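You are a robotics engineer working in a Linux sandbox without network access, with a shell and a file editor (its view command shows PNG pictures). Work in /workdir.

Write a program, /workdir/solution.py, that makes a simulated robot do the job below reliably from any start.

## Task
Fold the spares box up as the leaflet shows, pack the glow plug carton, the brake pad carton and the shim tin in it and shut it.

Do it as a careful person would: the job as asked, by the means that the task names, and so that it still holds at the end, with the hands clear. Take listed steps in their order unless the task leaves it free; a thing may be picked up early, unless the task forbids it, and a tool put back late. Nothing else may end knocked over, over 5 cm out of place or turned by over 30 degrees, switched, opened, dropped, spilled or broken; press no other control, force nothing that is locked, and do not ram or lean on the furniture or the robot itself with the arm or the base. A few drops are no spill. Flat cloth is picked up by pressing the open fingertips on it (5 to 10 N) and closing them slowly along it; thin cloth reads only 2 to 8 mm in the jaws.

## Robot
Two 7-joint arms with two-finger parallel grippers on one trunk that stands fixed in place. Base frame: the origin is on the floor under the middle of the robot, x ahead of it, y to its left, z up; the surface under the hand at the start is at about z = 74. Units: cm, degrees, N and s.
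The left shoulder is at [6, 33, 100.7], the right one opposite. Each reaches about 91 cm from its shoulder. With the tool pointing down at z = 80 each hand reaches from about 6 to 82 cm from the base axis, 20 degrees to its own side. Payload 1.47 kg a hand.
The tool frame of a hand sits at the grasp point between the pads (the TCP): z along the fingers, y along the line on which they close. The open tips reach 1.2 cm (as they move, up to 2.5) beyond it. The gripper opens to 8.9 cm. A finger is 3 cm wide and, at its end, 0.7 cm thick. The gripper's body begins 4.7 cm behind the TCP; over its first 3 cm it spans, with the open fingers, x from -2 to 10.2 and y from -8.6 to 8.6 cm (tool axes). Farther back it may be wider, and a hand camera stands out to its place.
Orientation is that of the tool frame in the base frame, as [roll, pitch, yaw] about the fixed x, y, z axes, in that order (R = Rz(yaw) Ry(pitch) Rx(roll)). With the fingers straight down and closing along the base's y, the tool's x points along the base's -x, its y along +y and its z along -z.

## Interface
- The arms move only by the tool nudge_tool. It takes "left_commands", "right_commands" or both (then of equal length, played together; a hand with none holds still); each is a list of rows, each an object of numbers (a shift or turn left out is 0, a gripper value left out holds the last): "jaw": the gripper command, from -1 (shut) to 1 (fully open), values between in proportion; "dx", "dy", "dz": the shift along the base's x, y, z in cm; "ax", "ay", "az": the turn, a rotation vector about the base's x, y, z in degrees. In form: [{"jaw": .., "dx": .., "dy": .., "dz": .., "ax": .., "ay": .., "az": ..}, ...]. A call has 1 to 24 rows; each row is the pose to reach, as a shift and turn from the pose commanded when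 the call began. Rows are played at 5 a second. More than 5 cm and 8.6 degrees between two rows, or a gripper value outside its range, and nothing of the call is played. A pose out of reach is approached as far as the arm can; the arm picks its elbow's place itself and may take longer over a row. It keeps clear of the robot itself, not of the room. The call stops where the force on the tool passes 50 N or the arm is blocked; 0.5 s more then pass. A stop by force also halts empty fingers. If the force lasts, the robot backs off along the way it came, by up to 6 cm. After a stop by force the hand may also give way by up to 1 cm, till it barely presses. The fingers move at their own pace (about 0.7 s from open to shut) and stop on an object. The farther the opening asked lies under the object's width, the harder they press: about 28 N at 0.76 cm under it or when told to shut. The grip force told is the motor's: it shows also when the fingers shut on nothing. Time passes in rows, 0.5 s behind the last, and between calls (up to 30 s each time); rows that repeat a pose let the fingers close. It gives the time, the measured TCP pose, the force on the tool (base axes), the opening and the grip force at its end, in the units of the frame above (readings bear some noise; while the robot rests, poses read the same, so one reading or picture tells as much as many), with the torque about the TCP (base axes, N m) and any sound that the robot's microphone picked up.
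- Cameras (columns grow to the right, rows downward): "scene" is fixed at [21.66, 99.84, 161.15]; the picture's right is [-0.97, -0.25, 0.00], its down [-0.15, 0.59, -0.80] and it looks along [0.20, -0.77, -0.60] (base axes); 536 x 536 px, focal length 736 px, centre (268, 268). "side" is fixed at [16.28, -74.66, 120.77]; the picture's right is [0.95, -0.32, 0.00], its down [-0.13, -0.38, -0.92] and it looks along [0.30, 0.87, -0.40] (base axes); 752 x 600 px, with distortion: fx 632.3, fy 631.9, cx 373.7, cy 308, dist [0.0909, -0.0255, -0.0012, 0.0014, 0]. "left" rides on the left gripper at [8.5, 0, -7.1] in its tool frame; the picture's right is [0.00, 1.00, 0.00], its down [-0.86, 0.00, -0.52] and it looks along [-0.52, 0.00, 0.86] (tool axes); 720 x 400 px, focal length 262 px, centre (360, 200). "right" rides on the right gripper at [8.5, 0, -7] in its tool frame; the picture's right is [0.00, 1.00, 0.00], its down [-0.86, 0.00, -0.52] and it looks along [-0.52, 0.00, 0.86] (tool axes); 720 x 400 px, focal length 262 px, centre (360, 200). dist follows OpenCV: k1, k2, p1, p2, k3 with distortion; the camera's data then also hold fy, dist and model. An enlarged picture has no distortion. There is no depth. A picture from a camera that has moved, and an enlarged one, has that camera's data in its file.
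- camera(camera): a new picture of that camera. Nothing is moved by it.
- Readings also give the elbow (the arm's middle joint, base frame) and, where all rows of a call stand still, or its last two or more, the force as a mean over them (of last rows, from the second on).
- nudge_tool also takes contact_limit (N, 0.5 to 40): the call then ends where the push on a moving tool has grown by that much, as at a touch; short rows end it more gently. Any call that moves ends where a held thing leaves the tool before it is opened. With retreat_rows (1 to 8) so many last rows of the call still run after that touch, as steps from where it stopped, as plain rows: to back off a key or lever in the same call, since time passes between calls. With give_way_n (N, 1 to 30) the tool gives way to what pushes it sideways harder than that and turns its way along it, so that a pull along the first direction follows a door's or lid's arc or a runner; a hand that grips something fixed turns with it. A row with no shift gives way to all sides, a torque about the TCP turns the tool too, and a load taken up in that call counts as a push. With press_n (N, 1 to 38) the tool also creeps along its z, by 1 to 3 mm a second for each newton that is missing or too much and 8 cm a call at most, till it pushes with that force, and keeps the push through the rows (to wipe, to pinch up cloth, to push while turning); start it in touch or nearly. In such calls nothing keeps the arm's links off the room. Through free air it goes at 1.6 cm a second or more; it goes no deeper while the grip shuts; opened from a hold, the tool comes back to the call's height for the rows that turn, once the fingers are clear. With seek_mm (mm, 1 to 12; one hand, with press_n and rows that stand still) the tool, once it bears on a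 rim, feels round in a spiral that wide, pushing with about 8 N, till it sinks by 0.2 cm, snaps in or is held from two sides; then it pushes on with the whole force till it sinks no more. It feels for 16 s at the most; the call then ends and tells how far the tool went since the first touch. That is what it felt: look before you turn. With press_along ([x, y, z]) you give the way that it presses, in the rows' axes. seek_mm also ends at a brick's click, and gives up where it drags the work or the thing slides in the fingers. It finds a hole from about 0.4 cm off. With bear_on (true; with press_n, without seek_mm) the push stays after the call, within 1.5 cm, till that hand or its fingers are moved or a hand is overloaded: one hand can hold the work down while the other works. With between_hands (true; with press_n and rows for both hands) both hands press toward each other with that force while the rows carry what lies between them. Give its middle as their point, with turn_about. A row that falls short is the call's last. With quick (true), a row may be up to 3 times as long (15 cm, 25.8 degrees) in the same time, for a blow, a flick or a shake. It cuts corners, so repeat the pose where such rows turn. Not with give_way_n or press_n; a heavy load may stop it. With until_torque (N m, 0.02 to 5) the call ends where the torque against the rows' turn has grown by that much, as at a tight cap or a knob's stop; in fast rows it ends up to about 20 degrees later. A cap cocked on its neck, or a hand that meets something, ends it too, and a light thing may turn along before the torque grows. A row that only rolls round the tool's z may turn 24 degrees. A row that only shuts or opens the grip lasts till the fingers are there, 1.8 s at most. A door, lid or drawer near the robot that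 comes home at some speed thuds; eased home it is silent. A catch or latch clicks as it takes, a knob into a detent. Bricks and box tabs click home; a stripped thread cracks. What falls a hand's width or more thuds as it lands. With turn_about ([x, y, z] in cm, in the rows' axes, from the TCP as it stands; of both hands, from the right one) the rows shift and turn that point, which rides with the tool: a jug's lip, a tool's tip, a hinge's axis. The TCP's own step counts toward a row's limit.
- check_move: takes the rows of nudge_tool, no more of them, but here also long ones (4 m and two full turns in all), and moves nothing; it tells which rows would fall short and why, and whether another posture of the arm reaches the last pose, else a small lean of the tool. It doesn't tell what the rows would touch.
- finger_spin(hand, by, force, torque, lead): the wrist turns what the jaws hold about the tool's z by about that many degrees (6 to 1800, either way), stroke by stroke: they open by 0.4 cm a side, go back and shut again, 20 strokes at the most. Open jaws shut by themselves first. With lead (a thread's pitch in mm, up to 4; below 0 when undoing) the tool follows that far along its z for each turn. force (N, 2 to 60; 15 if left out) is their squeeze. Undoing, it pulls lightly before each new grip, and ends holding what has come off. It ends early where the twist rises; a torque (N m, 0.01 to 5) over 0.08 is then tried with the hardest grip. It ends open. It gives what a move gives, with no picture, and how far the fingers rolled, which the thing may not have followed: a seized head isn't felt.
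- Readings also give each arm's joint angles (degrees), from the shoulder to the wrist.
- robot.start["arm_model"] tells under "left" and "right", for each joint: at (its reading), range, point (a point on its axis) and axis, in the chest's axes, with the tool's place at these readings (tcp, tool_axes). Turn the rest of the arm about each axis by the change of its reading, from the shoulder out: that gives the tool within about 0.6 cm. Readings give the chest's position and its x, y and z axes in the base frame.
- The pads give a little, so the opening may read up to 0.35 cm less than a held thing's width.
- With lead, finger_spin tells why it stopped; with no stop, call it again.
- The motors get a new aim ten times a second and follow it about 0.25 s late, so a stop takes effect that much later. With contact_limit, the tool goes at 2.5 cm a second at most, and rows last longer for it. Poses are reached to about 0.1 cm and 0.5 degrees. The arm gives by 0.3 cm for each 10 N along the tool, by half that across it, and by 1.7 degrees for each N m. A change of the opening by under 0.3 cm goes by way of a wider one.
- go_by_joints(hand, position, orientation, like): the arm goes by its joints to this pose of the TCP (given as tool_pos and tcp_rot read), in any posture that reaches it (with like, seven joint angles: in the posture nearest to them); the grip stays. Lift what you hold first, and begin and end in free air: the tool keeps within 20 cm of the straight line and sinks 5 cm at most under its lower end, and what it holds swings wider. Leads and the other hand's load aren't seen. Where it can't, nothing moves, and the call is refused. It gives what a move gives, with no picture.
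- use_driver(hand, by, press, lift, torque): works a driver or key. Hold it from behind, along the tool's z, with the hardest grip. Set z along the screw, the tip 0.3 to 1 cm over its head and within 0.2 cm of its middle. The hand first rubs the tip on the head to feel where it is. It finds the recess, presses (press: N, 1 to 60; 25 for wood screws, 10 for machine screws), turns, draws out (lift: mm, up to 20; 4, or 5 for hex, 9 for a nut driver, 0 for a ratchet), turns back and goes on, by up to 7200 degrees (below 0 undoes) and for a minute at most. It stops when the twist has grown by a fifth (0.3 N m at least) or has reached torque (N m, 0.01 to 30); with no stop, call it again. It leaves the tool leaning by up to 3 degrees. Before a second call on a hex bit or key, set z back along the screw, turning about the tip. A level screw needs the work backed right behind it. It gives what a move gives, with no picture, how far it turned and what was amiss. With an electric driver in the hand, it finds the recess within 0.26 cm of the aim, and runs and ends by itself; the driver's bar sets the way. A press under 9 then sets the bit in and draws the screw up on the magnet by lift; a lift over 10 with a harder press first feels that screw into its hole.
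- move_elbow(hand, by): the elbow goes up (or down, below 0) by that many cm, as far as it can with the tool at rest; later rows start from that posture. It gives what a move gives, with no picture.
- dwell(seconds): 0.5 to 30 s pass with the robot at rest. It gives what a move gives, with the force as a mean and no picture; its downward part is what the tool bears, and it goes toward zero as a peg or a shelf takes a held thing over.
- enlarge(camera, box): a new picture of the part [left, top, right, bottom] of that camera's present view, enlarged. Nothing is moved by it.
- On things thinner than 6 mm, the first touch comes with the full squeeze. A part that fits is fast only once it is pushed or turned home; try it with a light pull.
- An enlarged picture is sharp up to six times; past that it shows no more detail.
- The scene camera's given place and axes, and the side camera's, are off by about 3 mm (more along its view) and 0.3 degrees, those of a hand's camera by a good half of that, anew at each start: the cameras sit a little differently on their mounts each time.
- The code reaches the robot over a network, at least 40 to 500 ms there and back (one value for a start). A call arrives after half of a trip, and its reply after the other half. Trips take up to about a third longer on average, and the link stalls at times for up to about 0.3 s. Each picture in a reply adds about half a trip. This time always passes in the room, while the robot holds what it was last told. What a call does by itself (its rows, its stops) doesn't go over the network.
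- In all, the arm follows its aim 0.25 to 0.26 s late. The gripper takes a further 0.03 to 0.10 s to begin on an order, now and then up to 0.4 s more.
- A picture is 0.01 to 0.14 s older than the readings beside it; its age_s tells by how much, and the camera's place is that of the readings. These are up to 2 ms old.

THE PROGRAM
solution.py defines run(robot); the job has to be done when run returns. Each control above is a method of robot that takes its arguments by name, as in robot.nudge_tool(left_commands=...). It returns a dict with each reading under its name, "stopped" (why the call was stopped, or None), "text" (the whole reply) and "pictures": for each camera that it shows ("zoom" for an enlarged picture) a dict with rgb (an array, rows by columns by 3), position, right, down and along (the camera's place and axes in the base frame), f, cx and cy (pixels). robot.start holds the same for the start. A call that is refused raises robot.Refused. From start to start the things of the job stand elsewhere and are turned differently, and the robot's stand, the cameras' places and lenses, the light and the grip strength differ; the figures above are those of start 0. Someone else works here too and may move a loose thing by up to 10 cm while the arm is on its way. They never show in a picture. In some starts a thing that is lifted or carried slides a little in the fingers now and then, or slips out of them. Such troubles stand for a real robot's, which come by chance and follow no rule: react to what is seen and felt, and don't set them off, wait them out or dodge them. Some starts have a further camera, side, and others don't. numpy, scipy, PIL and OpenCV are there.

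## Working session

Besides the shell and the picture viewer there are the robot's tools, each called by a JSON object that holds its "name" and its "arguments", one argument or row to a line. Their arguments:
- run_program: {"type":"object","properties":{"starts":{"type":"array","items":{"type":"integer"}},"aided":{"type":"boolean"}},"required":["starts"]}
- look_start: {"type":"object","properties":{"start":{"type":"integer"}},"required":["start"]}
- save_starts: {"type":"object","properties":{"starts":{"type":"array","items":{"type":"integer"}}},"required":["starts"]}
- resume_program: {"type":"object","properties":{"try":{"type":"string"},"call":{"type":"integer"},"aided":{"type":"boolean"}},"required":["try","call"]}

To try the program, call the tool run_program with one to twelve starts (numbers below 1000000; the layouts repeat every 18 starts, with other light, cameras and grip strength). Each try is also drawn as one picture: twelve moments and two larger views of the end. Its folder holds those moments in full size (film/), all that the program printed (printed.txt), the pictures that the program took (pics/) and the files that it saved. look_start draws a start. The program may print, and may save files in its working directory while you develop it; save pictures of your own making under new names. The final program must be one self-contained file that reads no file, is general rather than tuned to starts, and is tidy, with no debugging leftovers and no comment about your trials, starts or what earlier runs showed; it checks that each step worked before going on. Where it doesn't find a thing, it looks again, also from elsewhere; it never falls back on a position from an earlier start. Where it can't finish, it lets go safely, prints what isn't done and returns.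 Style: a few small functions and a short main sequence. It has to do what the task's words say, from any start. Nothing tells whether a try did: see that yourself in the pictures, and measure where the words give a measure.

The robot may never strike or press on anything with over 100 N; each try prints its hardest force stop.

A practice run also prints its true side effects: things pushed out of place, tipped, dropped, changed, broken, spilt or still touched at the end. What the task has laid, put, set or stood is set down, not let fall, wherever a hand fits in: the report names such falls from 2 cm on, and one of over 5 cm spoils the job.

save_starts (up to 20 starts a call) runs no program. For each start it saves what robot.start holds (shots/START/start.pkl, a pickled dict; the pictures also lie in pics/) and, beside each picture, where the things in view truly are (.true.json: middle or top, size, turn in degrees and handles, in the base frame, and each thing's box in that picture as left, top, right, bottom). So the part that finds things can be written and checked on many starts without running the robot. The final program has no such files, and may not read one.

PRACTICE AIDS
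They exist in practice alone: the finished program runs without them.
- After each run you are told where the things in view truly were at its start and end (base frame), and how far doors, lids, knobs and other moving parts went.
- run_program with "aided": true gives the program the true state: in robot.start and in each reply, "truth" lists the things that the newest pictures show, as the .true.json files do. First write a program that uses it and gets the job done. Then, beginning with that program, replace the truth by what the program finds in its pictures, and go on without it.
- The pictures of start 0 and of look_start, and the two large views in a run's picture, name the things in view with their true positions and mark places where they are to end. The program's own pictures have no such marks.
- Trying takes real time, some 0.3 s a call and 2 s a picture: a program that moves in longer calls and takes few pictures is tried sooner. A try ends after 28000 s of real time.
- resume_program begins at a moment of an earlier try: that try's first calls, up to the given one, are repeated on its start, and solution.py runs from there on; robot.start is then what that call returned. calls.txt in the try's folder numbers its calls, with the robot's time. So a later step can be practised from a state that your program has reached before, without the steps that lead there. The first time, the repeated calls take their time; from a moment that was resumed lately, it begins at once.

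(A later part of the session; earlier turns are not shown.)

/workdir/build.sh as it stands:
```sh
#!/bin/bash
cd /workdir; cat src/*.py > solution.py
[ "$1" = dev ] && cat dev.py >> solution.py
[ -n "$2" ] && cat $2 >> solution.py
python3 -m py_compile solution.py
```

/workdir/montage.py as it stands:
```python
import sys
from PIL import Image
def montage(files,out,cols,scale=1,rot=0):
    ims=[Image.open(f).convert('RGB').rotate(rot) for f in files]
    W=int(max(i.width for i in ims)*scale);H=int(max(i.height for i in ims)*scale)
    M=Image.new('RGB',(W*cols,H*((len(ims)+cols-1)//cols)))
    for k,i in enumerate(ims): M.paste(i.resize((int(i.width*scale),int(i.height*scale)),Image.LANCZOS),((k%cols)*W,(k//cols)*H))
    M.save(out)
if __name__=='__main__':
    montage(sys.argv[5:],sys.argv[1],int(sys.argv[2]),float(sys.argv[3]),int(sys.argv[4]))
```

View /workdir/runs/075_start1094/film.png

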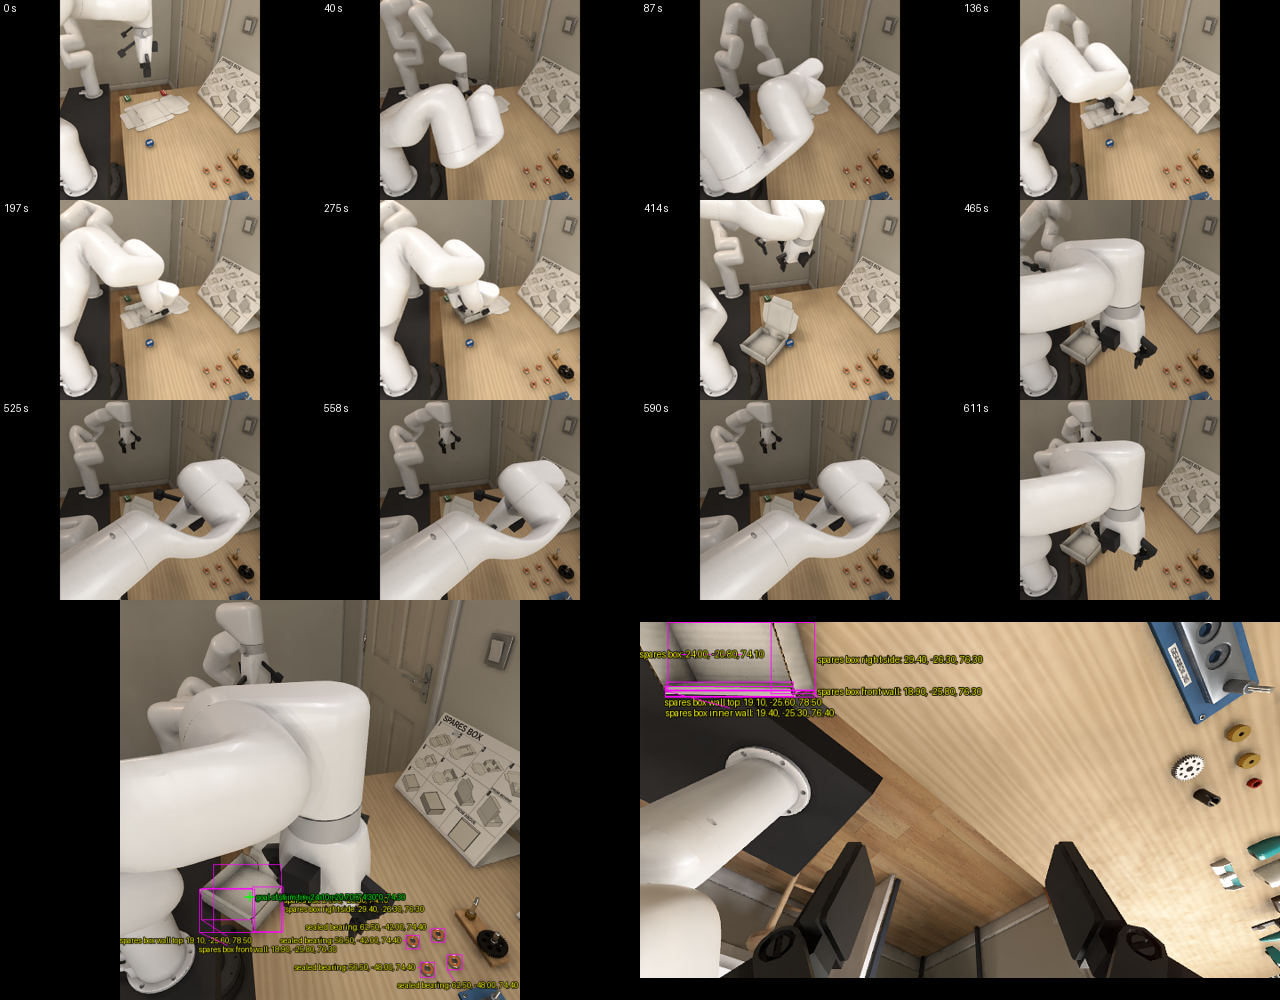

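```bash
cd /workdir; ls runs/075_start1094/pics | grep png | awk -F_ '$1>185 && $1<225' | tr '\n' ' '; P=runs/075_start1094/pics; F=$(ls $P/*.png | awk -F'[/_]' '{n=$(NF-1)+0; if(n>=190 && n<=220) print}' | head -9); echo $F; python3 montage.py tmp/a.png 3 0.7 0 $F; ./build.sh dev
```

```text
196_left.png 197_right.png 206_left.png 207_right.png 209_left.png 210_right.png 214_left.png runs/075_start1094/pics/196_left.png runs/075_start1094/pics/197_right.png runs/075_start1094/pics/206_left.png runs/075_start1094/pics/207_right.png runs/075_start1094/pics/209_left.png runs/075_start1094/pics/210_right.png runs/075_start1094/pics/214_left.png
```

View /workdir/tmp/a.png

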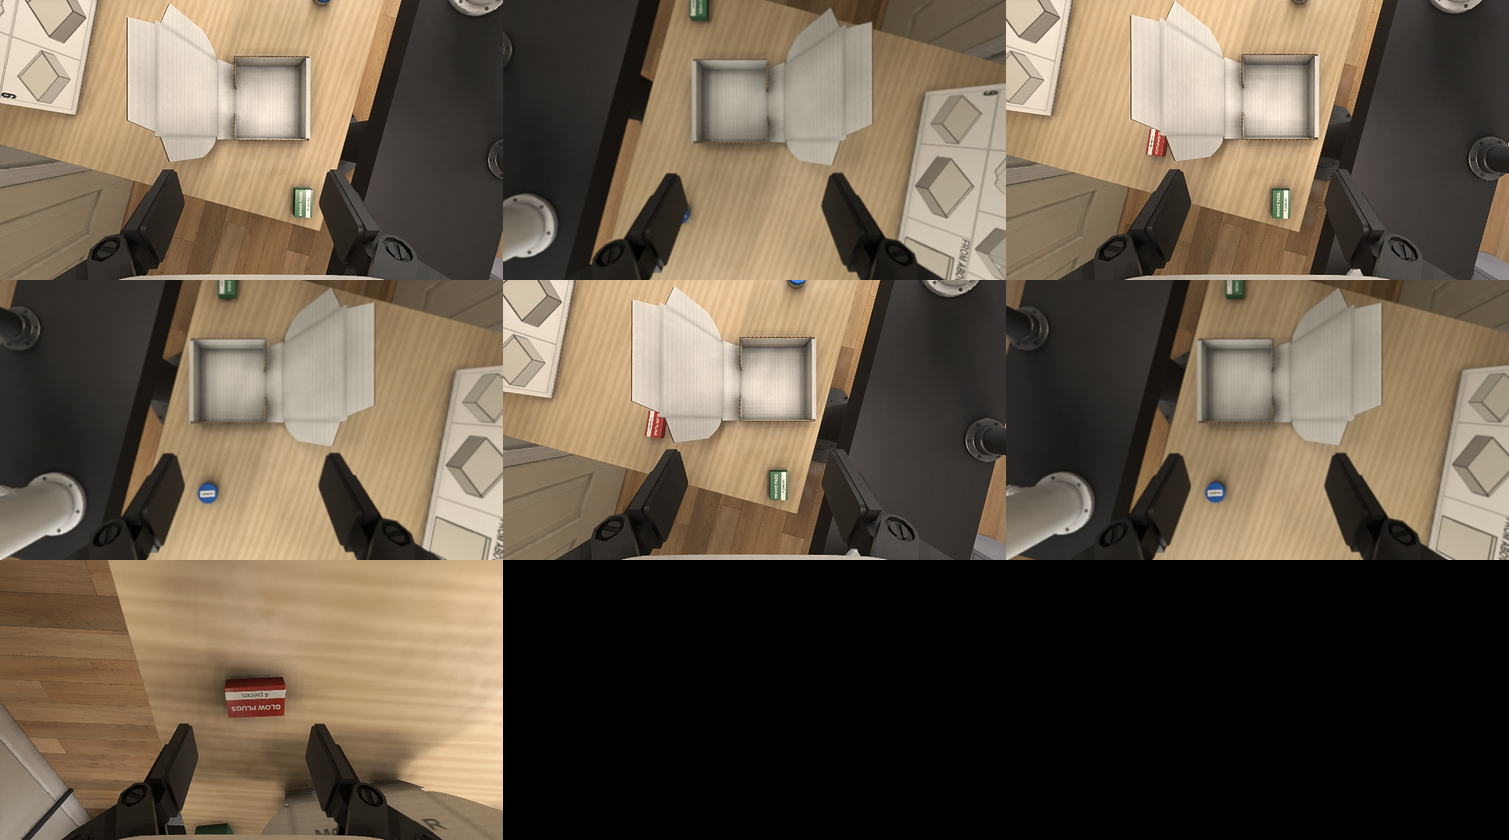

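{"name": "run_program", "arguments": {
  "starts": [1094,1115,1117,1081],
  "aided": true
}}

```text
start 1094: the program ran to its end; ended at 618 s after 281 calls; force stops 0; side effects: none; picture: runs/076_start1094/film.png
truly, at the start (base frame, cm): spares box middle [40.5, 1.7, 74.1], turned -74.0 degrees; glow plug carton middle [55.0, 20.3, 74.9], turned 96.0 degrees; spares box inside top [40.7, 1.7, 74.3], turned -74.0 degrees; brake pad carton middle [29.0, 19.8, 74.9], turned -76.0 degrees; shim tin middle [36.2, -22.4, 74.9], turned -163.0 degrees; spares box right front ear middle [33.9, -10.3, 74.1], turned to -0.0 degrees (shut 90.0, open 0.0); spares box right side middle [43.1, -7.8, 74.1], turned to 0.0 degrees (shut 90.0, open 0.0); spares box front wall middle [31.5, -0.8, 74.1], turned to -0.0 degrees (shut 90.0, open 0.0); spares box left back ear middle [46.8, 13.6, 74.1], turned to 0.0 degrees (shut 90.0, open 0.0); spares box wall top middle [29.1, -1.5, 74.1], turned to -0.0 degrees (shut 90.0, open 0.0); spares box left side middle [37.9, 11.1, 74.1], turned to 0.0 degrees (shut 90.0, open 0.0); spares box inner wall middle [26.7, -2.1, 74.1], turned to 0.0 degrees (shut 90.0, open 0.0); spares box right back ear middle [52.0, -5.3, 74.1], turned to 0.0 degrees (shut 90.0, open 0.0); spares box back wall middle [49.5, 4.2, 74.1], turned to -0.0 degrees (shut 90.0, open 0.0); spares box left lid wing middle [55.9, 15.1, 74.1], turned to 0.0 degrees (shut 90.0, open 0.0); spares box left front ear middle [28.7, 8.6, 74.1], turned to -0.0 degrees (shut 90.0, open 0.0)
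truly, at the end (base frame, cm): spares box middle [46.2, 1.6, 74.1], turned -87.0 degrees; glow plug carton middle [44.6, -2.7, 75.2], turned 3.0 degrees; spares box inside top [46.4, 1.6, 74.3], turned -87.0 degrees; brake pad carton middle [44.2, 5.5, 75.2], turned -178.0 degrees; shim tin middle [49.4, 2.4, 75.2], turned -145.0 degrees; sealed bearing middle [56.5, -42.0, 74.4], turned -90.0 degrees; sealed bearing middle [56.5, -48.0, 74.4], turned -90.0 degrees; sealed bearing middle [62.5, -42.0, 74.4], turned -90.0 degrees; sealed bearing middle [62.5, -48.0, 74.4], turned -90.0 degrees; spares box left side middle [45.8, 9.3, 76.3], turned to 89.2 degrees (shut 90.0, open 0.0); spares box left lid wing middle [46.2, 8.9, 76.8], turned to 87.3 degrees (shut 90.0, open 0.0); spares box left front ear middle [39.1, 6.2, 76.3], turned to 89.5 degrees (shut 90.0, open 0.0); input shaft middle [71.0, -40.5, 78.3], turned -90.0 degrees; spares box right side middle [46.6, -6.1, 76.3], turned to 89.2 degrees (shut 90.0, open 0.0); spares box right lid wing middle [47.0, -5.6, 76.8], turned to 87.3 degrees (shut 90.0, open 0.0); spares box right front ear middle [39.7, -3.7, 76.3], turned to 89.5 degrees (shut 90.0, open 0.0)
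truly, parts that move: spares box right front ear turns from 90 (shut) to 0 (open) degrees: -0 at the start, -20.9 to 163.9 on the way, 89.5 at the end; spares box right side turns from 90 (shut) to 0 (open) degrees: 0 at the start, 0 to 143.4 on the way, 89.2 at the end; spares box front wall turns from 90 (shut) to 0 (open) degrees: -0 at the start, -0.2 to 90.7 on the way, 89.3 at the end; spares box left back ear turns from 90 (shut) to 0 (open) degrees: 0 at the start, -27.2 to 163.5 on the way, 89.4 at the end; spares box wall top turns from 90 (shut) to 0 (open) degrees: -0 at the start, -0 to 89.5 on the way, 89.4 at the end; spares box left side turns from 90 (shut) to 0 (open) degrees: 0 at the start, 0 to 145.7 on the way, 89.2 at the end; spares box inner wall turns from 90 (shut) to 0 (open) degrees: 0 at the start, 0 to 109 on the way, 90.5 at the end; spares box right back ear turns from 90 (shut) to 0 (open) degrees: 0 at the start, -20.9 to 163.3 on the way, 89.4 at the end
The box is packed and shut.
END real 859s LS=88 LF=90 LB=89 RS=88 RF=90 RB=89 WT=89 IW=91 FW=91 LID=92 LW=86 BW=89 RW=86 FL=87

start 1115: the program ran to its end; ended at 890 s after 453 calls; force stops 0; side effects: none; picture: runs/076_start1115/film.png
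truly, at the start (base frame, cm): spares box middle [53.9, -4.4, 74.1], turned -43.0 degrees; glow plug carton middle [39.6, 10.8, 74.9], turned 172.0 degrees; spares box inside top [54.0, -4.2, 74.3], turned -43.0 degrees; brake pad carton middle [45.8, 17.5, 74.9], turned 50.0 degrees; shim tin middle [79.5, -11.9, 74.9], turned 71.0 degrees; spares box inner wall middle [44.2, -14.8, 74.1], turned to 0.0 degrees (shut 90.0, open 0.0); spares box wall top middle [45.8, -13.0, 74.1], turned to -0.0 degrees (shut 90.0, open 0.0); spares box front wall middle [47.5, -11.2, 74.1], turned to -0.0 degrees (shut 90.0, open 0.0); spares box right front ear middle [54.6, -18.0, 74.1], turned to -0.0 degrees (shut 90.0, open 0.0); spares box left front ear middle [40.2, -4.6, 74.1], turned to -0.0 degrees (shut 90.0, open 0.0); spares box right side middle [61.1, -11.1, 74.1], turned to 0.0 degrees (shut 90.0, open 0.0); spares box left side middle [46.7, 2.3, 74.1], turned to 0.0 degrees (shut 90.0, open 0.0); spares box left back ear middle [53.1, 9.1, 74.1], turned to 0.0 degrees (shut 90.0, open 0.0); spares box left lid wing middle [60.0, 15.1, 74.1], turned to 0.0 degrees (shut 90.0, open 0.0); spares box back wall middle [60.3, 2.5, 74.1], turned to -0.0 degrees (shut 90.0, open 0.0); spares box right back ear middle [67.4, -4.3, 74.1], turned to 0.0 degrees (shut 90.0, open 0.0)
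truly, at the end (base frame, cm): spares box middle [45.8, 0.4, 74.1], turned -88.0 degrees; glow plug carton middle [44.3, -3.7, 75.2], turned -178.0 degrees; spares box inside top [46.0, 0.4, 74.3], turned -88.0 degrees; brake pad carton middle [44.1, 4.1, 75.2], turned 2.0 degrees; shim tin middle [49.4, 1.1, 75.2], turned 147.0 degrees; spares box left side middle [45.6, 8.0, 76.3], turned to 89.1 degrees (shut 90.0, open 0.0); spares box left lid wing middle [45.8, 7.6, 76.8], turned to 87.3 degrees (shut 90.0, open 0.0); spares box right side middle [46.1, -7.3, 76.3], turned to 89.1 degrees (shut 90.0, open 0.0); spares box right lid wing middle [46.3, -6.9, 76.8], turned to 87.3 degrees (shut 90.0, open 0.0); spares box left front ear middle [38.8, 5.1, 76.3], turned to 89.5 degrees (shut 90.0, open 0.0); spares box right front ear middle [39.2, -4.8, 76.3], turned to 89.5 degrees (shut 90.0, open 0.0)
truly, parts that move: spares box inner wall turns from 90 (shut) to 0 (open) degrees: 0 at the start, 0 to 111 on the way, 92.2 at the end; spares box wall top turns from 90 (shut) to 0 (open) degrees: -0 at the start, -0.1 to 88.4 on the way, 88.4 at the end; spares box front wall turns from 90 (shut) to 0 (open) degrees: -0 at the start, -0.1 to 90.7 on the way, 89.4 at the end; spares box right front ear turns from 90 (shut) to 0 (open) degrees: -0 at the start, -27.9 to 163.2 on the way, 89.5 at the end; spares box left front ear turns from 90 (shut) to 0 (open) degrees: -0 at the start, -25.3 to 162.1 on the way, 89.5 at the end; spares box right side turns from 90 (shut) to 0 (open) degrees: 0 at the start, 0 to 146.3 on the way, 89.1 at the end; spares box left side turns from 90 (shut) to 0 (open) degrees: 0 at the start, 0 to 145 on the way, 89.1 at the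 end; spares box left back ear turns from 90 (shut) to 0 (open) degrees: 0 at the start, -25.2 to 161.1 on the way, 89.5 at the end
Mishap: the front wall is not locked
The box is packed and shut.
END real 1245s LS=88 LF=90 LB=90 RS=89 RF=90 RB=90 WT=88 IW=92 FW=91 BW=90 LID=89 LW=86 RW=86 FL=89

start 1117: the program ran to its end; ended at 673 s after 305 calls; force stops 0; side effects: none; picture: runs/076_start1117/film.png
truly, at the start (base frame, cm): spares box middle [35.6, 21.8, 74.1], turned -121.0 degrees; glow plug carton middle [38.7, -4.2, 74.9], turned -165.0 degrees; spares box inside top [35.7, 21.7, 74.3], turned -121.0 degrees; brake pad carton middle [53.1, 30.3, 74.9], turned -140.0 degrees; shim tin middle [38.2, -12.8, 74.9], turned 45.0 degrees; spares box left front ear middle [32.5, 35.2, 74.1], turned to -0.0 degrees (shut 90.0, open 0.0); spares box left side middle [40.7, 30.2, 74.1], turned to 0.0 degrees (shut 90.0, open 0.0); spares box right lid wing middle [46.7, 4.7, 74.1], turned to 0.0 degrees (shut 90.0, open 0.0); spares box right back ear middle [38.3, 8.7, 74.1], turned to 0.0 degrees (shut 90.0, open 0.0); spares box left back ear middle [48.6, 25.4, 74.1], turned to 0.0 degrees (shut 90.0, open 0.0); spares box front wall middle [27.6, 26.7, 74.1], turned to -0.0 degrees (shut 90.0, open 0.0); spares box wall top middle [25.5, 28.0, 74.1], turned to 0.0 degrees (shut 90.0, open 0.0); spares box inner wall middle [23.4, 29.3, 74.1], turned to 0.0 degrees (shut 90.0, open 0.0); spares box right side middle [30.4, 13.5, 74.1], turned to 0.0 degrees (shut 90.0, open 0.0); spares box lid middle [51.0, 12.4, 74.1], turned to 0.0 degrees (shut 90.0, open 0.0); spares box back wall middle [43.5, 17.0, 74.1], turned to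 -0.0 degrees (shut 90.0, open 0.0)
truly, at the end (base frame, cm): spares box middle [46.1, 2.2, 74.1], turned -94.0 degrees; glow plug carton middle [44.0, -1.6, 75.2], turned 176.0 degrees; spares box inside top [46.3, 2.2, 74.3], turned -94.0 degrees; brake pad carton middle [45.0, 6.4, 75.2], turned 176.0 degrees; shim tin middle [49.3, 2.5, 75.2], turned 56.0 degrees; sealed bearing middle [51.5, -38.0, 74.4], turned -90.0 degrees; sealed bearing middle [51.5, -32.0, 74.4], turned -90.0 degrees; sealed bearing middle [57.5, -38.0, 74.4], turned -90.0 degrees; sealed bearing middle [57.5, -32.0, 74.4], turned -90.0 degrees; geared output shaft middle [66.0, -37.5, 77.3], turned -90.0 degrees; input shaft middle [66.0, -30.5, 78.3], turned -90.0 degrees; spares box left side middle [46.6, 9.9, 76.3], turned to 89.5 degrees (shut 90.0, open 0.0); spares box left lid wing middle [46.8, 9.5, 76.8], turned to 87.4 degrees (shut 90.0, open 0.0); spares box left front ear middle [39.6, 7.6, 76.3], turned to 89.5 degrees (shut 90.0, open 0.0); spares box wall top middle [39.3, 2.7, 78.5], turned to 90.6 degrees (shut 90.0, open 0.0); spares box right side middle [45.6, -5.4, 76.3], turned to 89.3 degrees (shut 90.0, open 0.0)
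truly, parts that move: spares box left front ear turns from 90 (shut) to 0 (open) degrees: -0 at the start, -45.6 to 161.9 on the way, 89.5 at the end; spares box left side turns from 90 (shut) to 0 (open) degrees: 0 at the start, 0 to 150.7 on the way, 89.5 at the end; spares box right lid wing turns from 90 (shut) to 0 (open) degrees: 0 at the start, 0 to 93.2 on the way, 87.3 at the end; spares box right back ear turns from 90 (shut) to 0 (open) degrees: 0 at the start, -23.4 to 160.4 on the way, 89.6 at the end; spares box left back ear turns from 90 (shut) to 0 (open) degrees: 0 at the start, -45.6 to 162.5 on the way, 90.6 at the end; spares box front wall turns from 90 (shut) to 0 (open) degrees: -0 at the start, -0.2 to 90.7 on the way, 89.3 at the end; spares box wall top turns from 90 (shut) to 0 (open) degrees: 0 at the start, 0 to 98.8 on the way, 90.6 at the end; spares box inner wall turns from 90 (shut) to 0 (open) degrees: 0 at the start, 0 to 108.8 on the way, 89 at the end
The box is packed and shut.
END real 915s RS=89 RF=91 RB=90 LS=90 LF=90 LB=91 WT=89 IW=89 FW=90 BW=91 LID=90 RW=87 LW=88 FL=90

start 1081: the program ran to its end; ended at 628 s after 299 calls; force stops 0; side effects: none; picture: runs/076_start1081/film.png
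truly, at the start (base frame, cm): spares box middle [35.6, 21.8, 74.1], turned -121.0 degrees; glow plug carton middle [38.7, -4.2, 74.9], turned -165.0 degrees; spares box inside top [35.7, 21.7, 74.3], turned -121.0 degrees; brake pad carton middle [53.1, 30.3, 74.9], turned -140.0 degrees; shim tin middle [38.2, -12.8, 74.9], turned 45.0 degrees; spares box right lid wing middle [46.7, 4.7, 74.1], turned to 0.0 degrees (shut 90.0, open 0.0); spares box right back ear middle [38.3, 8.7, 74.1], turned to 0.0 degrees (shut 90.0, open 0.0); spares box lid flap middle [58.1, 8.0, 74.1], turned to 0.0 degrees (shut 90.0, open 0.0); spares box lid middle [51.0, 12.4, 74.1], turned to 0.0 degrees (shut 90.0, open 0.0); sealed bearing middle [51.5, -32.0, 74.4], turned -90.0 degrees; spares box back wall middle [43.5, 17.0, 74.1], turned to -0.0 degrees (shut 90.0, open 0.0); sealed bearing middle [57.5, -32.0, 74.4], turned -90.0 degrees; spares box right side middle [30.4, 13.5, 74.1], turned to 0.0 degrees (shut 90.0, open 0.0); input shaft middle [66.0, -30.5, 78.3], turned -90.0 degrees; spares box left lid wing middle [55.9, 19.8, 74.1], turned to 0.0 degrees (shut 90.0, open 0.0); sealed bearing middle [51.5, -38.0, 74.4], turned -90.0 degrees
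truly, at the end (base frame, cm): spares box middle [45.7, 2.5, 74.1], turned -92.0 degrees; glow plug carton middle [44.0, -1.2, 75.2], turned 178.0 degrees; spares box inside top [45.9, 2.5, 74.3], turned -92.0 degrees; brake pad carton middle [44.3, 6.5, 75.2], turned 179.0 degrees; shim tin middle [49.0, 3.0, 75.2], turned 58.0 degrees; sealed bearing middle [51.5, -38.0, 74.4], turned -90.0 degrees; sealed bearing middle [51.5, -32.0, 74.4], turned -90.0 degrees; sealed bearing middle [57.5, -38.0, 74.4], turned -90.0 degrees; sealed bearing middle [57.5, -32.0, 74.4], turned -90.0 degrees; geared output shaft middle [66.0, -37.5, 77.3], turned -90.0 degrees; input shaft middle [66.0, -30.5, 78.3], turned -90.0 degrees; spares box left side middle [46.0, 10.2, 76.3], turned to 89.2 degrees (shut 90.0, open 0.0); spares box left lid wing middle [46.3, 9.8, 76.8], turned to 87.3 degrees (shut 90.0, open 0.0); spares box left front ear middle [39.1, 7.7, 76.3], turned to 89.5 degrees (shut 90.0, open 0.0); spares box wall top middle [38.9, 2.7, 78.5], turned to 90.1 degrees (shut 90.0, open 0.0); spares box right side middle [45.5, -5.2, 76.3], turned to 89.2 degrees (shut 90.0, open 0.0)
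truly, parts that move: spares box right lid wing turns from 90 (shut) to 0 (open) degrees: 0 at the start, -0.9 to 94.6 on the way, 87.3 at the end; spares box right back ear turns from 90 (shut) to 0 (open) degrees: 0 at the start, -26.8 to 163.6 on the way, 90.9 at the end; spares box lid flap turns from 90 (shut) to 0 (open) degrees: 0 at the start, 0 to 103.4 on the way, 88 at the end; spares box lid turns from 90 (shut) to 0 (open) degrees: 0 at the start, -0.4 to 91.6 on the way, 91.6 at the end; spares box back wall turns from 90 (shut) to 0 (open) degrees: -0 at the start, -0.8 to 90.6 on the way, 88.7 at the end; spares box right side turns from 90 (shut) to 0 (open) degrees: 0 at the start, 0 to 145.6 on the way, 89.2 at the end; spares box left lid wing turns from 90 (shut) to 0 (open) degrees: 0 at the start, 0 to 100 on the way, 87.3 at the end; spares box left front ear turns from 90 (shut) to 0 (open) degrees: -0 at the start, -26.7 to 161.5 on the way, 89.5 at the end
The box is packed and shut.
END real 877s RS=89 RF=90 RB=91 LS=89 LF=90 LB=90 WT=90 IW=89 FW=90 BW=89 LID=91 RW=87 LW=87 FL=89
```

```bash
cd /workdir; grep -n "== pack " -A32 runs/076_start1094/log.txt | cut -c1-170; echo; grep -n "== lock_front" -A75 runs/076_start1115/log.txt | cut -c1-190 | head -100
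```

```text
162:== pack [] call 164 t=358.8
163-  spares glow err(0.20,-0.38,-2) brak err(-0.02,-0.03,1) shim err(-0.06,-0.47,75)
164-== pack_spare ['glow plug carton'] call 164 t=358.8
165-  plan 0.0 left 0.0 184.2 -24.0
166-165 pack_spare r(-16.4,-39.1,26.7)    rj(-41,-38)
167-166 pack_spare l(18.9,13.8,6.9)w7.37    lj(-134,-48)
168-  spot glow err(-0.24,0.03,-2)
169-168 pack_spare l(18.7,14.2,3.3)    lj(-134,-51)
170-169 pack_spare l(18.7,14.3,1.3)    lj(-135,-52)
171-170 pack_spare l(18.5,14.3,0.9)w5.22    lj(-135,-52)
172-171 pack_spare l(-2.2,12.8,6.0)w5.22    lj(-86,-15)
173-172 pack_spare l(-1.6,-4.1,6.1)w5.22    lj(-95,-41)
174-173 pack_spare l(-1.7,-4.2,1.5)w5.22   STOP:row 11 (left hand): the force on the tool changed by as much as  lj(-97,-46)
175-174 pack_spare l(-1.7,-4.2,1.6)w6.09    lj(-97,-46)
176-175 pack_spare l(-1.5,-3.9,9.7)    lj(-94,-38)
177-176 pack l(4.0,10.1,26.5)w8.68 r(4.2,-10.4,26.8)    rj(-16,-1)
178-178 LOOK15 err(-0.07,0.06,0.1) BW=44/46 LID=18/17 agree [1.0, 1.0] 0.4s
179-  spares brak err(-0.06,0.08,2) shim err(-0.06,-0.47,75) glow err(-0.09,-0.30,-0)
180-== pack_spare ['brake pad carton'] call 178 t=391.3
181-  plan 0.0 left 0.0 196.4 0.0
182-179 pack_spare r(-16.9,-39.1,26.3)    rj(-41,-39)
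183-180 pack_spare l(-6.7,20.3,6.3)w7.76   
184-  spot brak err(-0.11,-0.02,0)
185-182 pack_spare l(-7.0,20.5,3.0)   
186-183 pack_spare l(-7.1,20.5,1.0)   
187-184 pack_spare l(-7.1,20.5,0.5)w5.64   
188-185 pack_spare l(-1.6,4.1,5.5)w5.64    lj(-92,-8)
189-186 pack_spare l(-1.4,4.2,0.8)w5.64   STOP:row 12 (left hand): the force on the tool changed by as much as  lj(-96,-18)
190-187 pack_spare l(-1.4,4.2,0.9)w6.53    lj(-96,-18)
191-188 pack_spare l(-1.6,4.2,8.7)    lj(-86,-3)
192-189 pack l(4.0,10.5,26.6)w8.65 r(4.0,-10.4,26.4)    rj(-16,-1)
193-191 LOOK16 err(-0.11,0.01,0.2) BW=44/46 LID=18/17 agree [0.99, 1.0] 0.4s
194-  spares shim err(-0.06,-0.47,75) glow err(0.04,0.00,-0) brak err(-0.10,0.03,1)

102:== lock_front ['left'] call 102 t=209.4
103-103 lift_edge l(-17.5,0.0,2.5)w0.00   
104-104 lift_edge l(-17.5,-0.0,0.7)   
105-105 lift_edge l(-17.4,-0.1,-0.4)   
106-106 lift_edge l(-17.4,-0.0,-0.5)   
107-107 lift_edge l(-17.2,-0.0,-0.4)F(-8,0,-0)   
108-108 lift_edge l(-16.6,-0.1,0.2)F(-1,-1,3)   
109-109 lift_edge l(-16.1,-0.1,0.2)F(-2,0,3)   
110-110 lift_edge l(-15.6,-0.1,0.2)F(-1,1,4)   
111-111 lift_edge l(-15.0,-0.1,0.2)F(-2,-0,3)   
112-112 lift_edge l(-14.6,-0.1,0.2)F(-2,0,4)   
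113-113 lift_edge l(-11.5,-0.0,3.9)   
114-114 lift_edge l(-15.7,-0.1,4.8)   
115-115 lock_front l(-7.9,9.5,15.4)w8.89    lj(-9,-4)
116-117 LOOK11 err(0.05,-0.09,-0.2) FW=0/-0 WT=-1/-0 IW=1/0 agree [0.97, 0.98] 0.3s
117-118 lift_edge l(-17.5,-0.0,2.5)w0.01   
118-119 lift_edge l(-17.4,-0.1,0.8)   
119-120 lift_edge l(-17.4,0.0,-0.3)   
120-121 lift_edge l(-17.4,0.1,-0.4)   
121-122 lift_edge l(-17.3,0.0,-0.4)F(-7,1,-0)   
122-123 lift_edge l(-17.2,0.1,-0.3)F(-8,-1,-4)   
123-124 lift_edge l(-17.2,0.1,-0.3)F(-9,-2,-4)   
124-125 lift_edge l(-13.8,-0.0,3.6)   
125-126 lift_edge l(-18.3,0.0,4.4)   
126-127 lock_front l(-7.9,9.5,15.6)w8.88    lj(-13,-5)
127-129 LOOK12 err(0.03,-0.10,-0.2) FW=0/-0 WT=-1/-0 IW=-0/-0 agree [0.97, 1.02] 0.3s
128-130 lift_edge l(-17.5,-0.1,2.4)w0.00   
129-131 lift_edge l(-17.5,0.1,0.7)   
130-132 lift_edge l(-17.5,0.1,-0.4)   
131-133 lift_edge l(-17.5,0.1,-0.4)   
132-134 lift_edge l(-17.2,0.1,-0.5)F(-7,-3,-3)   
133-135 lift_edge l(-16.5,-0.0,0.2)F(1,-1,3)   
134-136 lift_edge l(-16.2,0.0,0.2)F(-1,0,3)   
135-137 lift_edge l(-15.6,0.0,0.2)F(-0,1,4)   
136-138 lift_edge l(-15.0,0.1,0.2)F(-2,0,3)   
137-139 lift_edge l(-14.5,0.1,0.2)F(-3,-1,3)   
138-140 lift_edge l(-11.5,0.1,4.0)   
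139-141 lift_edge l(-15.7,0.1,4.7)   
140-142 lock_front l(-8.1,9.7,15.5)w8.82    lj(-19,-7)
141-144 LOOK13 err(0.03,-0.11,-0.2) FW=1/-0 WT=-1/-0 IW=0/0 agree [0.97, 1.02] 0.3s
142-145 lift_edge l(-17.4,-0.1,2.4)w0.01    lj(-94,-48)
143-146 lift_edge l(-17.5,-0.1,0.7)    lj(-94,-50)
144-147 lift_edge l(-17.4,-0.1,-0.3)    lj(-95,-51)
145-148 lift_edge l(-17.4,-0.0,-0.4)    lj(-95,-52)
146-149 lift_edge l(-17.2,-0.0,-0.4)F(-7,1,0)    lj(-95,-51)
147-150 lift_edge l(-16.4,-0.2,0.2)F(1,-0,3)    lj(-95,-51)
148-151 lift_edge l(-16.1,-0.1,0.2)F(-2,0,4)    lj(-95,-51)
149-152 lift_edge l(-15.6,-0.1,0.2)F(-2,-1,2)    lj(-96,-51)
150-153 lift_edge l(-15.1,-0.1,0.2)F(-1,1,3)    lj(-96,-51)
151-154 lift_edge l(-14.6,-0.2,0.2)F(-3,1,4)    lj(-96,-50)
152-155 lift_edge l(-11.5,-0.1,4.1)    lj(-98,-46)
153-156 lift_edge l(-15.8,-0.1,4.9)    lj(-94,-46)
154-157 lock_front l(-8.0,9.4,15.6)w8.85    lj(-22,-6)
155-159 LOOK14 err(0.04,-0.10,-0.2) FW=0/-0 WT=-2/-0 IW=1/0 agree [0.98, 1.02] 0.3s
156-160 lift_edge l(-17.5,-0.0,2.5)w0.01   
157-161 lift_edge l(-17.4,-0.0,0.7)   
158-162 lift_edge l(-17.3,0.0,-0.5)   
159-163 lift_edge l(-17.3,0.1,-0.5)   
160-164 lift_edge l(-17.3,0.1,-0.5)F(-8,-2,-3)   
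161-165 lift_edge l(-16.3,-0.1,0.2)F(1,-0,3)   
162-166 lift_edge l(-16.1,-0.0,0.2)F(-2,1,4)   
163-167 lift_edge l(-15.6,-0.0,0.2)F(-3,-1,4)   
164-168 lift_edge l(-15.2,-0.0,0.2)F(-2,-1,3)   
165-169 lift_edge l(-14.7,0.1,0.2)F(-2,2,4)   
166-170 lift_edge l(-11.6,0.1,3.9)   
167-171 lift_edge l(-15.7,0.0,4.6)   
168-172 lock_front l(-7.9,9.5,15.4)w8.89    lj(-13,-4)
169-174 LOOK15 err(0.05,-0.12,-0.2) FW=0/-0 WT=-1/-0 IW=2/0 agree [0.96, 1.0] 0.3s
170-175 lift_edge l(-17.5,-0.0,2.6)w0.01   
171-176 lift_edge l(-17.5,0.0,0.7)   
172-177 lift_edge l(-17.5,0.0,-0.4)   
173-178 lift_edge l(-17.4,0.1,-0.5)   
174-179 lift_edge l(-17.2,0.0,-0.4)F(-6,-2,-1)   
175-180 lift_edge l(-17.2,0.2,-0.2)F(-8,-1,-4)   
176-181 lift_edge l(-17.2,0.2,-0.2)F(-8,-0,-3)   
177-182 lift_edge l(-17.2,0.2,-0.2)F(-10,-1,-3)   
--
246:== lock_front ['left'] call 252 t=446.4
247-253 stand_front l(-18.9,-0.0,4.4)w0.00   
248-254 stand_front l(-18.8,0.1,0.3)   
249-255 stand_front l(-12.0,0.0,1.7)   GAP0.2 
250-256 stand_front l(-8.4,0.1,3.2)   
251-257 stand_front   
252-258 stand_front l(-14.4,0.1,4.5)   
253-259 roll_front l(-14.5,0.0,4.7)   
254-260 roll_front l(-6.6,-0.0,6.2)   
255-261 roll_front l(-3.9,-0.0,2.5)   
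256-262 roll_front   
257-263 roll_front l(-8.7,0.1,8.3)   
258-264 pinch_front l(-8.8,4.2,3.8)w6.05   
259-265 pinch_front l(-5.4,3.9,3.2)w3.45 LS=84  
260-266 pinch_front l(-5.5,3.9,2.5)   
261-267 pinch_front l(-6.8,3.9,0.8)w0.32 LF=91  
262-268 lock_front l(-6.7,3.8,1.5)w7.49 LF=88  
263-269 lock_front l(-6.8,3.9,9.6)   
264-270 lock_front l(-8.0,9.4,15.5)w8.88   
265-272 LOOK23 err(0.08,-0.07,-0.5) FW=0/-0 WT=-2/-0 IW=1/0 agree [0.97, 0.96] 0.3s
266-273 lift_edge l(-17.5,0.1,2.4)w0.00    lj(-95,-47)
267-274 lift_edge l(-17.4,-0.1,0.7)    lj(-95,-49)
268-275 lift_edge l(-17.4,-0.0,-0.4)    lj(-95,-50)
```

```bash
cd /workdir; grep -n "BLANK\|shift\|Mishap" runs/076_start1115/log.txt | cut -c1-200; sed -n '176,246p;266,300p' runs/076_start1115/log.txt | grep -v "lj(-9" | cut -c1-150; for d in runs/06[034567]_* runs/076_*; do n=$(grep -c "lift_edge" $d/log.txt); a=$(awk '/== lock_front/{f=1} f&&/lift_edge/{print; k++; if(k>=7) exit}' $d/log.txt | sed -n '3p' | grep -c STOP); if [ $a = 0 ]; then s=${d##*start}; echo "$d layout $((s%18)) lift_edge lines $n"; awk '/== lock_front/{f=1} f&&/lift_edge/{print; k++; if(k>=10) exit}' $d/log.txt | sed -n '3,10p' | sed 's/lift_edge //; s/ *lj(.*//; s/ *rj(.*//; s/^[0-9]* //' | tr '\n' ' ' | tr -s ' '; echo; fi; done
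```

```text
6:8 BLANK err(0.06,-0.03,-0.1)  z74.07 [-0.01 -0.01  0.06  0.09 -0.03 -0.1 ] [-0.13  0.06  0.19 -0.04 -0.1   0.04]
7:  shift [0. 0. 0.]
224:232 !! Mishap: the front wall is not locked
234:  shift [0. 0. 0.]
181 lift_edge l(-17.2,0.2,-0.2)F(-8,-0,-3)   
182 lift_edge l(-17.2,0.2,-0.2)F(-10,-1,-3)   
183 lift_edge l(-13.7,0.1,3.5)   
184 lift_edge l(-18.4,0.1,4.4)   
185 lock_front l(-7.9,9.5,15.5)w8.89    lj(-18,-6)
187 LOOK16 err(0.05,-0.12,-0.2) FW=0/-0 WT=-2/-0 IW=1/0 agree [0.97, 1.0] 0.3s
188 lift_edge l(-17.6,0.1,2.6)w0.01   
189 lift_edge l(-17.5,-0.1,0.7)   
190 lift_edge l(-17.5,-0.1,-0.4)   
191 lift_edge l(-17.4,-0.1,-0.5)   
192 lift_edge l(-17.3,-0.1,-0.5)F(-7,-2,-0)   
193 lift_edge l(-16.6,-0.2,0.2)F(-1,0,3)   
194 lift_edge l(-16.0,-0.1,0.2)F(-0,-1,3)   
195 lift_edge l(-15.5,-0.2,0.2)F(-2,1,4)   
196 lift_edge l(-14.9,-0.2,0.2)F(-2,-1,3)   
197 lift_edge l(-14.4,-0.2,0.2)F(-2,1,3)   
198 lift_edge l(-11.4,-0.1,3.9)   
199 lift_edge l(-15.5,-0.1,4.6)   
200 lock_front l(-8.0,9.4,15.4)w8.88    lj(-15,-4)
202 LOOK17 err(0.04,-0.02,-0.2) FW=0/-0 WT=-3/-0 IW=2/0 agree [0.97, 1.0] 0.3s
203 lift_edge l(-17.4,0.0,2.5)w0.00   
204 lift_edge l(-17.5,-0.0,0.7)   
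205 lift_edge l(-17.5,-0.0,-0.4)   
206 lift_edge l(-17.6,-0.1,-0.5)   
207 lift_edge l(-17.2,-0.1,-0.5)F(-7,-2,-2)   
208 lift_edge l(-16.7,-0.1,0.2)F(-0,1,4)   
209 lift_edge l(-16.2,-0.1,0.2)F(-1,1,4)   
210 lift_edge l(-15.7,-0.1,0.2)F(-2,1,5)   
211 lift_edge l(-15.2,-0.1,0.2)F(-2,1,5)   
212 lift_edge l(-14.6,-0.1,0.2)F(-2,-1,3)   
213 lift_edge l(-11.6,-0.1,3.9)   
214 lift_edge l(-15.7,-0.1,4.8)   
215 lock_front l(-8.0,9.4,15.4)w8.89    lj(-22,-6)
217 LOOK18 err(0.05,-0.02,-0.3) FW=0/-0 WT=-2/-0 IW=2/0 agree [0.97, 1.0] 0.3s
230 lock_front l(-8.1,9.5,15.4)w8.89    lj(-28,-8)
232 LOOK19 err(0.07,-0.02,-0.3) FW=0/-0 WT=-2/-0 IW=2/0 agree [0.98, 1.04] 0.3s
232 !! Mishap: the front wall is not locked
233 let_go l(-8.1,11.4,18.4)    lj(-11,-18)
234 let_go r(2.9,-2.6,1.0)F(2,-0,3)  box(53.5, -4.5, 46.0, 0)  
235 let_go r(2.5,-7.0,7.4)   
237 rest    [[-65, 34, 93, 102, -34, 82, -56], [-22, 74, 72, 66, -35, 86, -100]]
238 rest r(2.5,-7.0,19.9)   
239 rest    [[-64, 34, 93, 102, -34, 82, -56], [-65, 34, 93, 102, -34, 82, -56]]
240 attempt l(4.1,10.6,20.6) r(0.7,-9.1,20.6)w8.91   
242 LOOK20 err(0.05,-0.08,-0.5) FW=1/0 WT=-11/-0 IW=12/0 LS=85/86 LF=89/88 LB=88/89 RS=86/86 RF=90/90 RB=89/90 FW=1/0 WT=-11/-0 IW=12/0 agree [0.98, 0
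  shift [0. 0. 0.]
== hold_down ['right', 3.4] call 242 t=435.8
243 hold_down l(-0.0,9.5,15.5) r(3.3,-2.6,6.9)w0.00   
245 LOOK21 err(0.08,-0.09,-0.4)  agree [0.99, 1.0] 0.2s
  spares glow err(-0.01,0.03,0) brak err(0.16,0.16,-0) shim err(1.06,-0.29,-65)
246 hold_down r(3.4,-2.7,2.4)   
247 hold_down r(3.4,-2.6,1.0)   STOP:row 5 (right hand): the force on the tool changed by as much as 
248 hold_down r(3.6,-2.7,1.0)F(-6,1,15)  box(53.7, -4.4, 46.0, 0)  
249 hold_down r(3.6,-2.7,1.0)F(-8,1,30)   
250 hold_down r(3.6,-2.7,1.0)F(-2,2,31)   
252 LOOK22 err(0.06,-0.07,-0.4)  agree [0.98, 1.0] 0.2s
== fold_ears ['left'] call 252 t=446.4
== lock_front ['left'] call 252 t=446.4
284 lock_front l(-8.0,9.5,15.6)w8.83   
286 LOOK24 err(0.06,-0.01,0.4) FW=1/-0 WT=0/2 IW=28/27 agree [0.96, 1.02] 0.3s
287 stand_front l(-18.8,-0.0,4.3)w0.00    lj(-84,-55)
288 stand_front l(-18.7,0.0,0.2)    lj(-85,-58)
289 stand_front l(-12.4,-0.0,1.8)F(-4,-0,1) FW=39 WT=7 IW=32  GAP0.1  lj(-85,-58)
290 stand_front l(-8.7,-0.0,3.1)F(-5,-1,-2) LF=90 FW=91 WT=4 IW=28   lj(-89,-54)
291 stand_front l(-8.7,0.0,3.1)F(-5,-1,-1)   
292 stand_front l(-14.4,-0.1,4.6) LF=88 FW=51   lj(-82,-58)
295 roll_front l(-3.8,-0.1,3.0)F(2,-0,5) LS=86 FW=87 WT=68 IW=68   lj(-100,-48)
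296 roll_front l(-3.8,-0.1,3.0)F(1,-1,5) RF=89  
298 pinch_front l(-8.9,4.0,3.8)w6.03    lj(-86,-45)
300 pinch_front l(-5.5,3.9,2.7)F(-2,1,4) WT=65 IW=62   lj(-106,-37)
301 pinch_front l(-6.8,3.9,1.0)F(-4,-0,4)w0.94 LS=88 LF=90 RF=90 WT=70 IW=110   lj(-104,-39)
302 press_front l(-6.7,4.0,1.2)F(-0,-1,-3)w1.18 IW=108   lj(-107,-29)
303 press_front l(-6.8,4.0,1.2) IW=111   lj(-107,-29)
304 release r(2.5,-2.5,2.2)  box(54.0, -4.3, 45.0, 0)  
305 press_front r(-6.7,-4.6,8.0)   
306 press_front r(-6.8,-4.6,5.7)   STOP:row 11 (right hand): the force on the tool changed by as much as
307 press_front l(-6.6,3.9,1.2)F(2,-1,-2)w0.97 r(-6.6,-4.6,5.5)F(-8,0,26) WT=80 IW=101   heard: click, click
308 press_front l(-6.7,4.0,1.2)w1.52 WT=81 IW=98   lj(-107,-29)
runs/060_start11 layout 11 lift_edge lines 130
r(-17.4,-0.1,-0.3) r(-17.3,-0.2,0.1) r(-16.4,-0.2,-0.0)F(-1,1,2) FW=2 WT=-3 IW=-4 r(-16.1,-0.2,0.1) r(-15.4,-0.2,0.1)F(-2,-1,3) r(-14.8,-0.2,0.2)F(-3,0,3) r(-14.4,-0.1,0.2)F(-3,-0,3) r(-11.4,-0.3,3.9) IW=-2 
runs/063_start1019 layout 11 lift_edge lines 27
r(-17.4,-0.1,-0.3) r(-17.4,-0.1,-0.5) r(-16.9,-0.1,-0.4)F(-5,1,-1) r(-16.8,-0.1,0.0)F(-4,1,0) FW=2 r(-16.8,-0.1,0.0)F(-7,1,0) r(-16.8,-0.1,-0.0)F(-10,1,-0) box(39.3, 12.6, -6.0, 0) r(-13.7,-0.1,4.0)F(-6,-4,7) FW=-0 WT=52 IW=19 r(-17.8,-0.1,4.6) WT=23 IW=6 
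runs/063_start1025 layout 17 lift_edge lines 28
l(-17.5,-0.1,-0.2) l(-17.5,-0.1,-0.4) l(-17.1,0.0,-0.4)F(-5,-1,-2) l(-16.8,-0.0,-0.0)F(-3,2,0) l(-16.8,-0.0,0.1)F(-7,1,0) l(-16.7,-0.0,0.1)F(-9,-0,1) l(-13.7,-0.1,4.3)F(-5,2,5) WT=54 IW=15 l(-17.9,-0.0,4.7) WT=23 IW=1 
runs/064_start1037 layout 11 lift_edge lines 26
r(-17.6,0.0,-0.2) r(-17.6,0.1,-0.4) r(-16.9,0.1,-0.4)F(-2,-0,-1) r(-16.9,0.1,-0.0)F(-3,-1,-1) FW=2 r(-16.9,0.1,0.0)F(-9,1,0) r(-14.0,0.1,4.0)F(-5,-3,3) WT=53 IW=14 r(-18.1,0.0,4.7) FW=-0 WT=24 IW=0 
runs/064_start1043 layout 17 lift_edge lines 28
l(-17.5,-0.0,-0.4) l(-17.5,-0.0,-0.5) l(-17.2,0.0,-0.4)F(-7,-1,0) l(-16.9,0.1,-0.1)F(-4,2,0) l(-16.8,0.0,0.1)F(-7,-1,1) l(-16.8,0.1,0.0)F(-8,-0,-1) box(54.0, -4.4, 46.0, 0) l(-16.7,0.1,-0.0)F(-10,0,0) l(-13.8,0.0,4.1)F(-7,4,6) WT=22 IW=50 
runs/065_start1055 layout 11 lift_edge lines 27
r(-17.5,-0.1,-0.7) r(-17.5,-0.1,-0.7) r(-17.4,-0.1,-0.7)F(-10,-1,0) r(-17.3,-0.2,-0.1)F(-10,-0,0) FW=2 WT=2 IW=2 r(-14.4,0.0,3.6)F(-7,-4,5) FW=-0 WT=14 IW=46 box(40.2, 11.7, -5.0, 0) r(-18.4,-0.0,4.2) WT=3 IW=18 
runs/065_start1061 layout 17 lift_edge lines 29
l(-17.4,0.1,-0.3) l(-17.4,0.0,-0.5) l(-17.0,0.0,-0.4)F(-5,1,1) l(-16.8,0.1,-0.1)F(-4,0,0) l(-16.7,0.1,-0.0)F(-7,2,0) l(-16.7,0.1,0.0)F(-8,-0,1) l(-16.7,0.1,0.1)F(-10,-1,1) l(-13.8,0.1,4.2)F(-7,3,8) WT=49 IW=19 box(53.8, -4.2, 45.0, 0) 
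runs/066_start1061 layout 17 lift_edge lines 0

runs/067_start1063 layout 1 lift_edge lines 28
r(-17.5,0.2,-0.1)F(1,-1,4) r(-17.5,0.2,-0.1)F(-0,-2,6) r(-16.9,0.2,-0.1)F(-3,-0,6) r(-16.8,0.2,-0.1)F(-3,-0,5) r(-16.8,0.2,-0.1)F(-7,1,4) r(-16.7,0.2,-0.1)F(-8,1,2) r(-16.7,0.1,-0.1)F(-9,1,2) r(-14.0,0.1,4.1)F(-6,-3,5) WT=49 IW=16 
runs/067_start1073 layout 11 lift_edge lines 27
r(-17.5,-0.0,-0.4) r(-17.5,-0.1,-0.4) r(-16.9,-0.0,-0.5)F(-5,-1,0) r(-16.9,-0.0,-0.1)F(-4,1,-0) FW=2 box(38.9, 12.8, -5.0, 0) r(-16.8,-0.1,-0.0)F(-8,0,-0) r(-16.8,-0.1,-0.0)F(-11,-1,1) r(-13.6,-0.0,3.9)F(-4,-1,4) WT=55 IW=17 box(39.1, 12.9, -5.0, 0) r(-18.0,-0.1,4.5) FW=-0 WT=24 IW=4 
runs/067_start1079 layout 17 lift_edge lines 27
l(-17.3,0.1,-0.3) l(-17.4,0.0,-0.5) l(-17.2,0.1,-0.4)F(-9,-2,-2) l(-17.2,0.2,-0.3)F(-8,-1,-4) l(-17.2,0.2,-0.2)F(-9,-2,-5) l(-14.4,0.1,4.1)F(-7,5,7) WT=47 IW=16 l(-18.2,0.1,4.3) WT=19 IW=2 
runs/076_start1115 layout 17 lift_edge lines 132
l(-17.4,-0.1,-0.4) l(-17.4,-0.0,-0.5) l(-17.2,-0.0,-0.4)F(-8,0,-0) l(-16.6,-0.1,0.2)F(-1,-1,3) l(-16.1,-0.1,0.2)F(-2,0,3) l(-15.6,-0.1,0.2)F(-1,1,4) l(-15.0,-0.1,0.2)F(-2,-0,3) l(-14.6,-0.1,0.2)F(-2,0,4) 
```

```bash
cd /workdir; cat tmp/evalplan.py | head -50; cat runs/075_start1094/pics/214_left.json; ls runs/075_start1094/pics | grep png | awk -F_ '$1>214 && $1<240' | tr '\n' ' '; for s in 074_start1081 075_start1117; do grep -n go_by runs/$s/calls.txt | tr '\n' ';'; echo; done
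```

```text
import sys,glob,pickle,time,numpy as np
sys.path.insert(0,'/workdir'); exec(open('/workdir/solution.py').read().split('# ======== dev')[0])
def slide_box(arms,box,there): print('    slide by',np.round(box.local(np.array([there['x'],there['y'],74]))[:2],1))
for f in sorted(glob.glob(sys.argv[1])):
    d=pickle.load(open(f,'rb')); box=Box(None); box.state=d['state']; box.spares=dict(d['spares']); box.folded_at=dict(box.state)
    todo=[n for n in SPARES if n in box.spares and not packed(box,box.spares[n])]
    if not todo: continue
    n=todo[0]; p=box.spares.pop(n); t=time.time(); r=plan_grasp(box,n,p,HANDS)
    ro=room_at(card_points(box.state),{n:p})
    if r[0]>0.2 or ro<2.5:
        print(f[5:].replace('_pack_spare.pkl',''),n[:4],np.round(box.local(np.array([*p[:2],74]))[:2],1),[round(float(x),1) if not isinstance(x,str) else x for x in r],f'room {ro:.1f}')
        if r[0]>0.5 or ro<1: slide_off(None,box,{n:p})
{"position": [64.87, 15.0, 89.53], "right": [0.0464, -0.9989, -0.0031], "down": [-0.8541, -0.0413, 0.5184], "along": [-0.518, -0.0215, -0.8551], "f": 261.6, "cx": 360.0, "cy": 200.0, "age_s": 0.028}225_left.png 226_right.png 228_left.png 229_right.png 230_scene.png 232_left.png 233_right.png 234_scene.png 236_right.png 237_scene.png 239_left.png 1:1 2.8 s go_by_joints;2:2 7.3 s go_by_joints;129:129 261.8 s go_by_joints;131:131 264.4 s go_by_joints;282:282 584.1 s go_by_joints;284:284 587.5 s go_by_joints;
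1:1 3.0 s go_by_joints;2:2 8.0 s go_by_joints;223:223 481.4 s go_by_joints;224:224 483.8 s go_by_joints;259:259 565.6 s go_by_joints;261:261 569.1 s go_by_joints;
```

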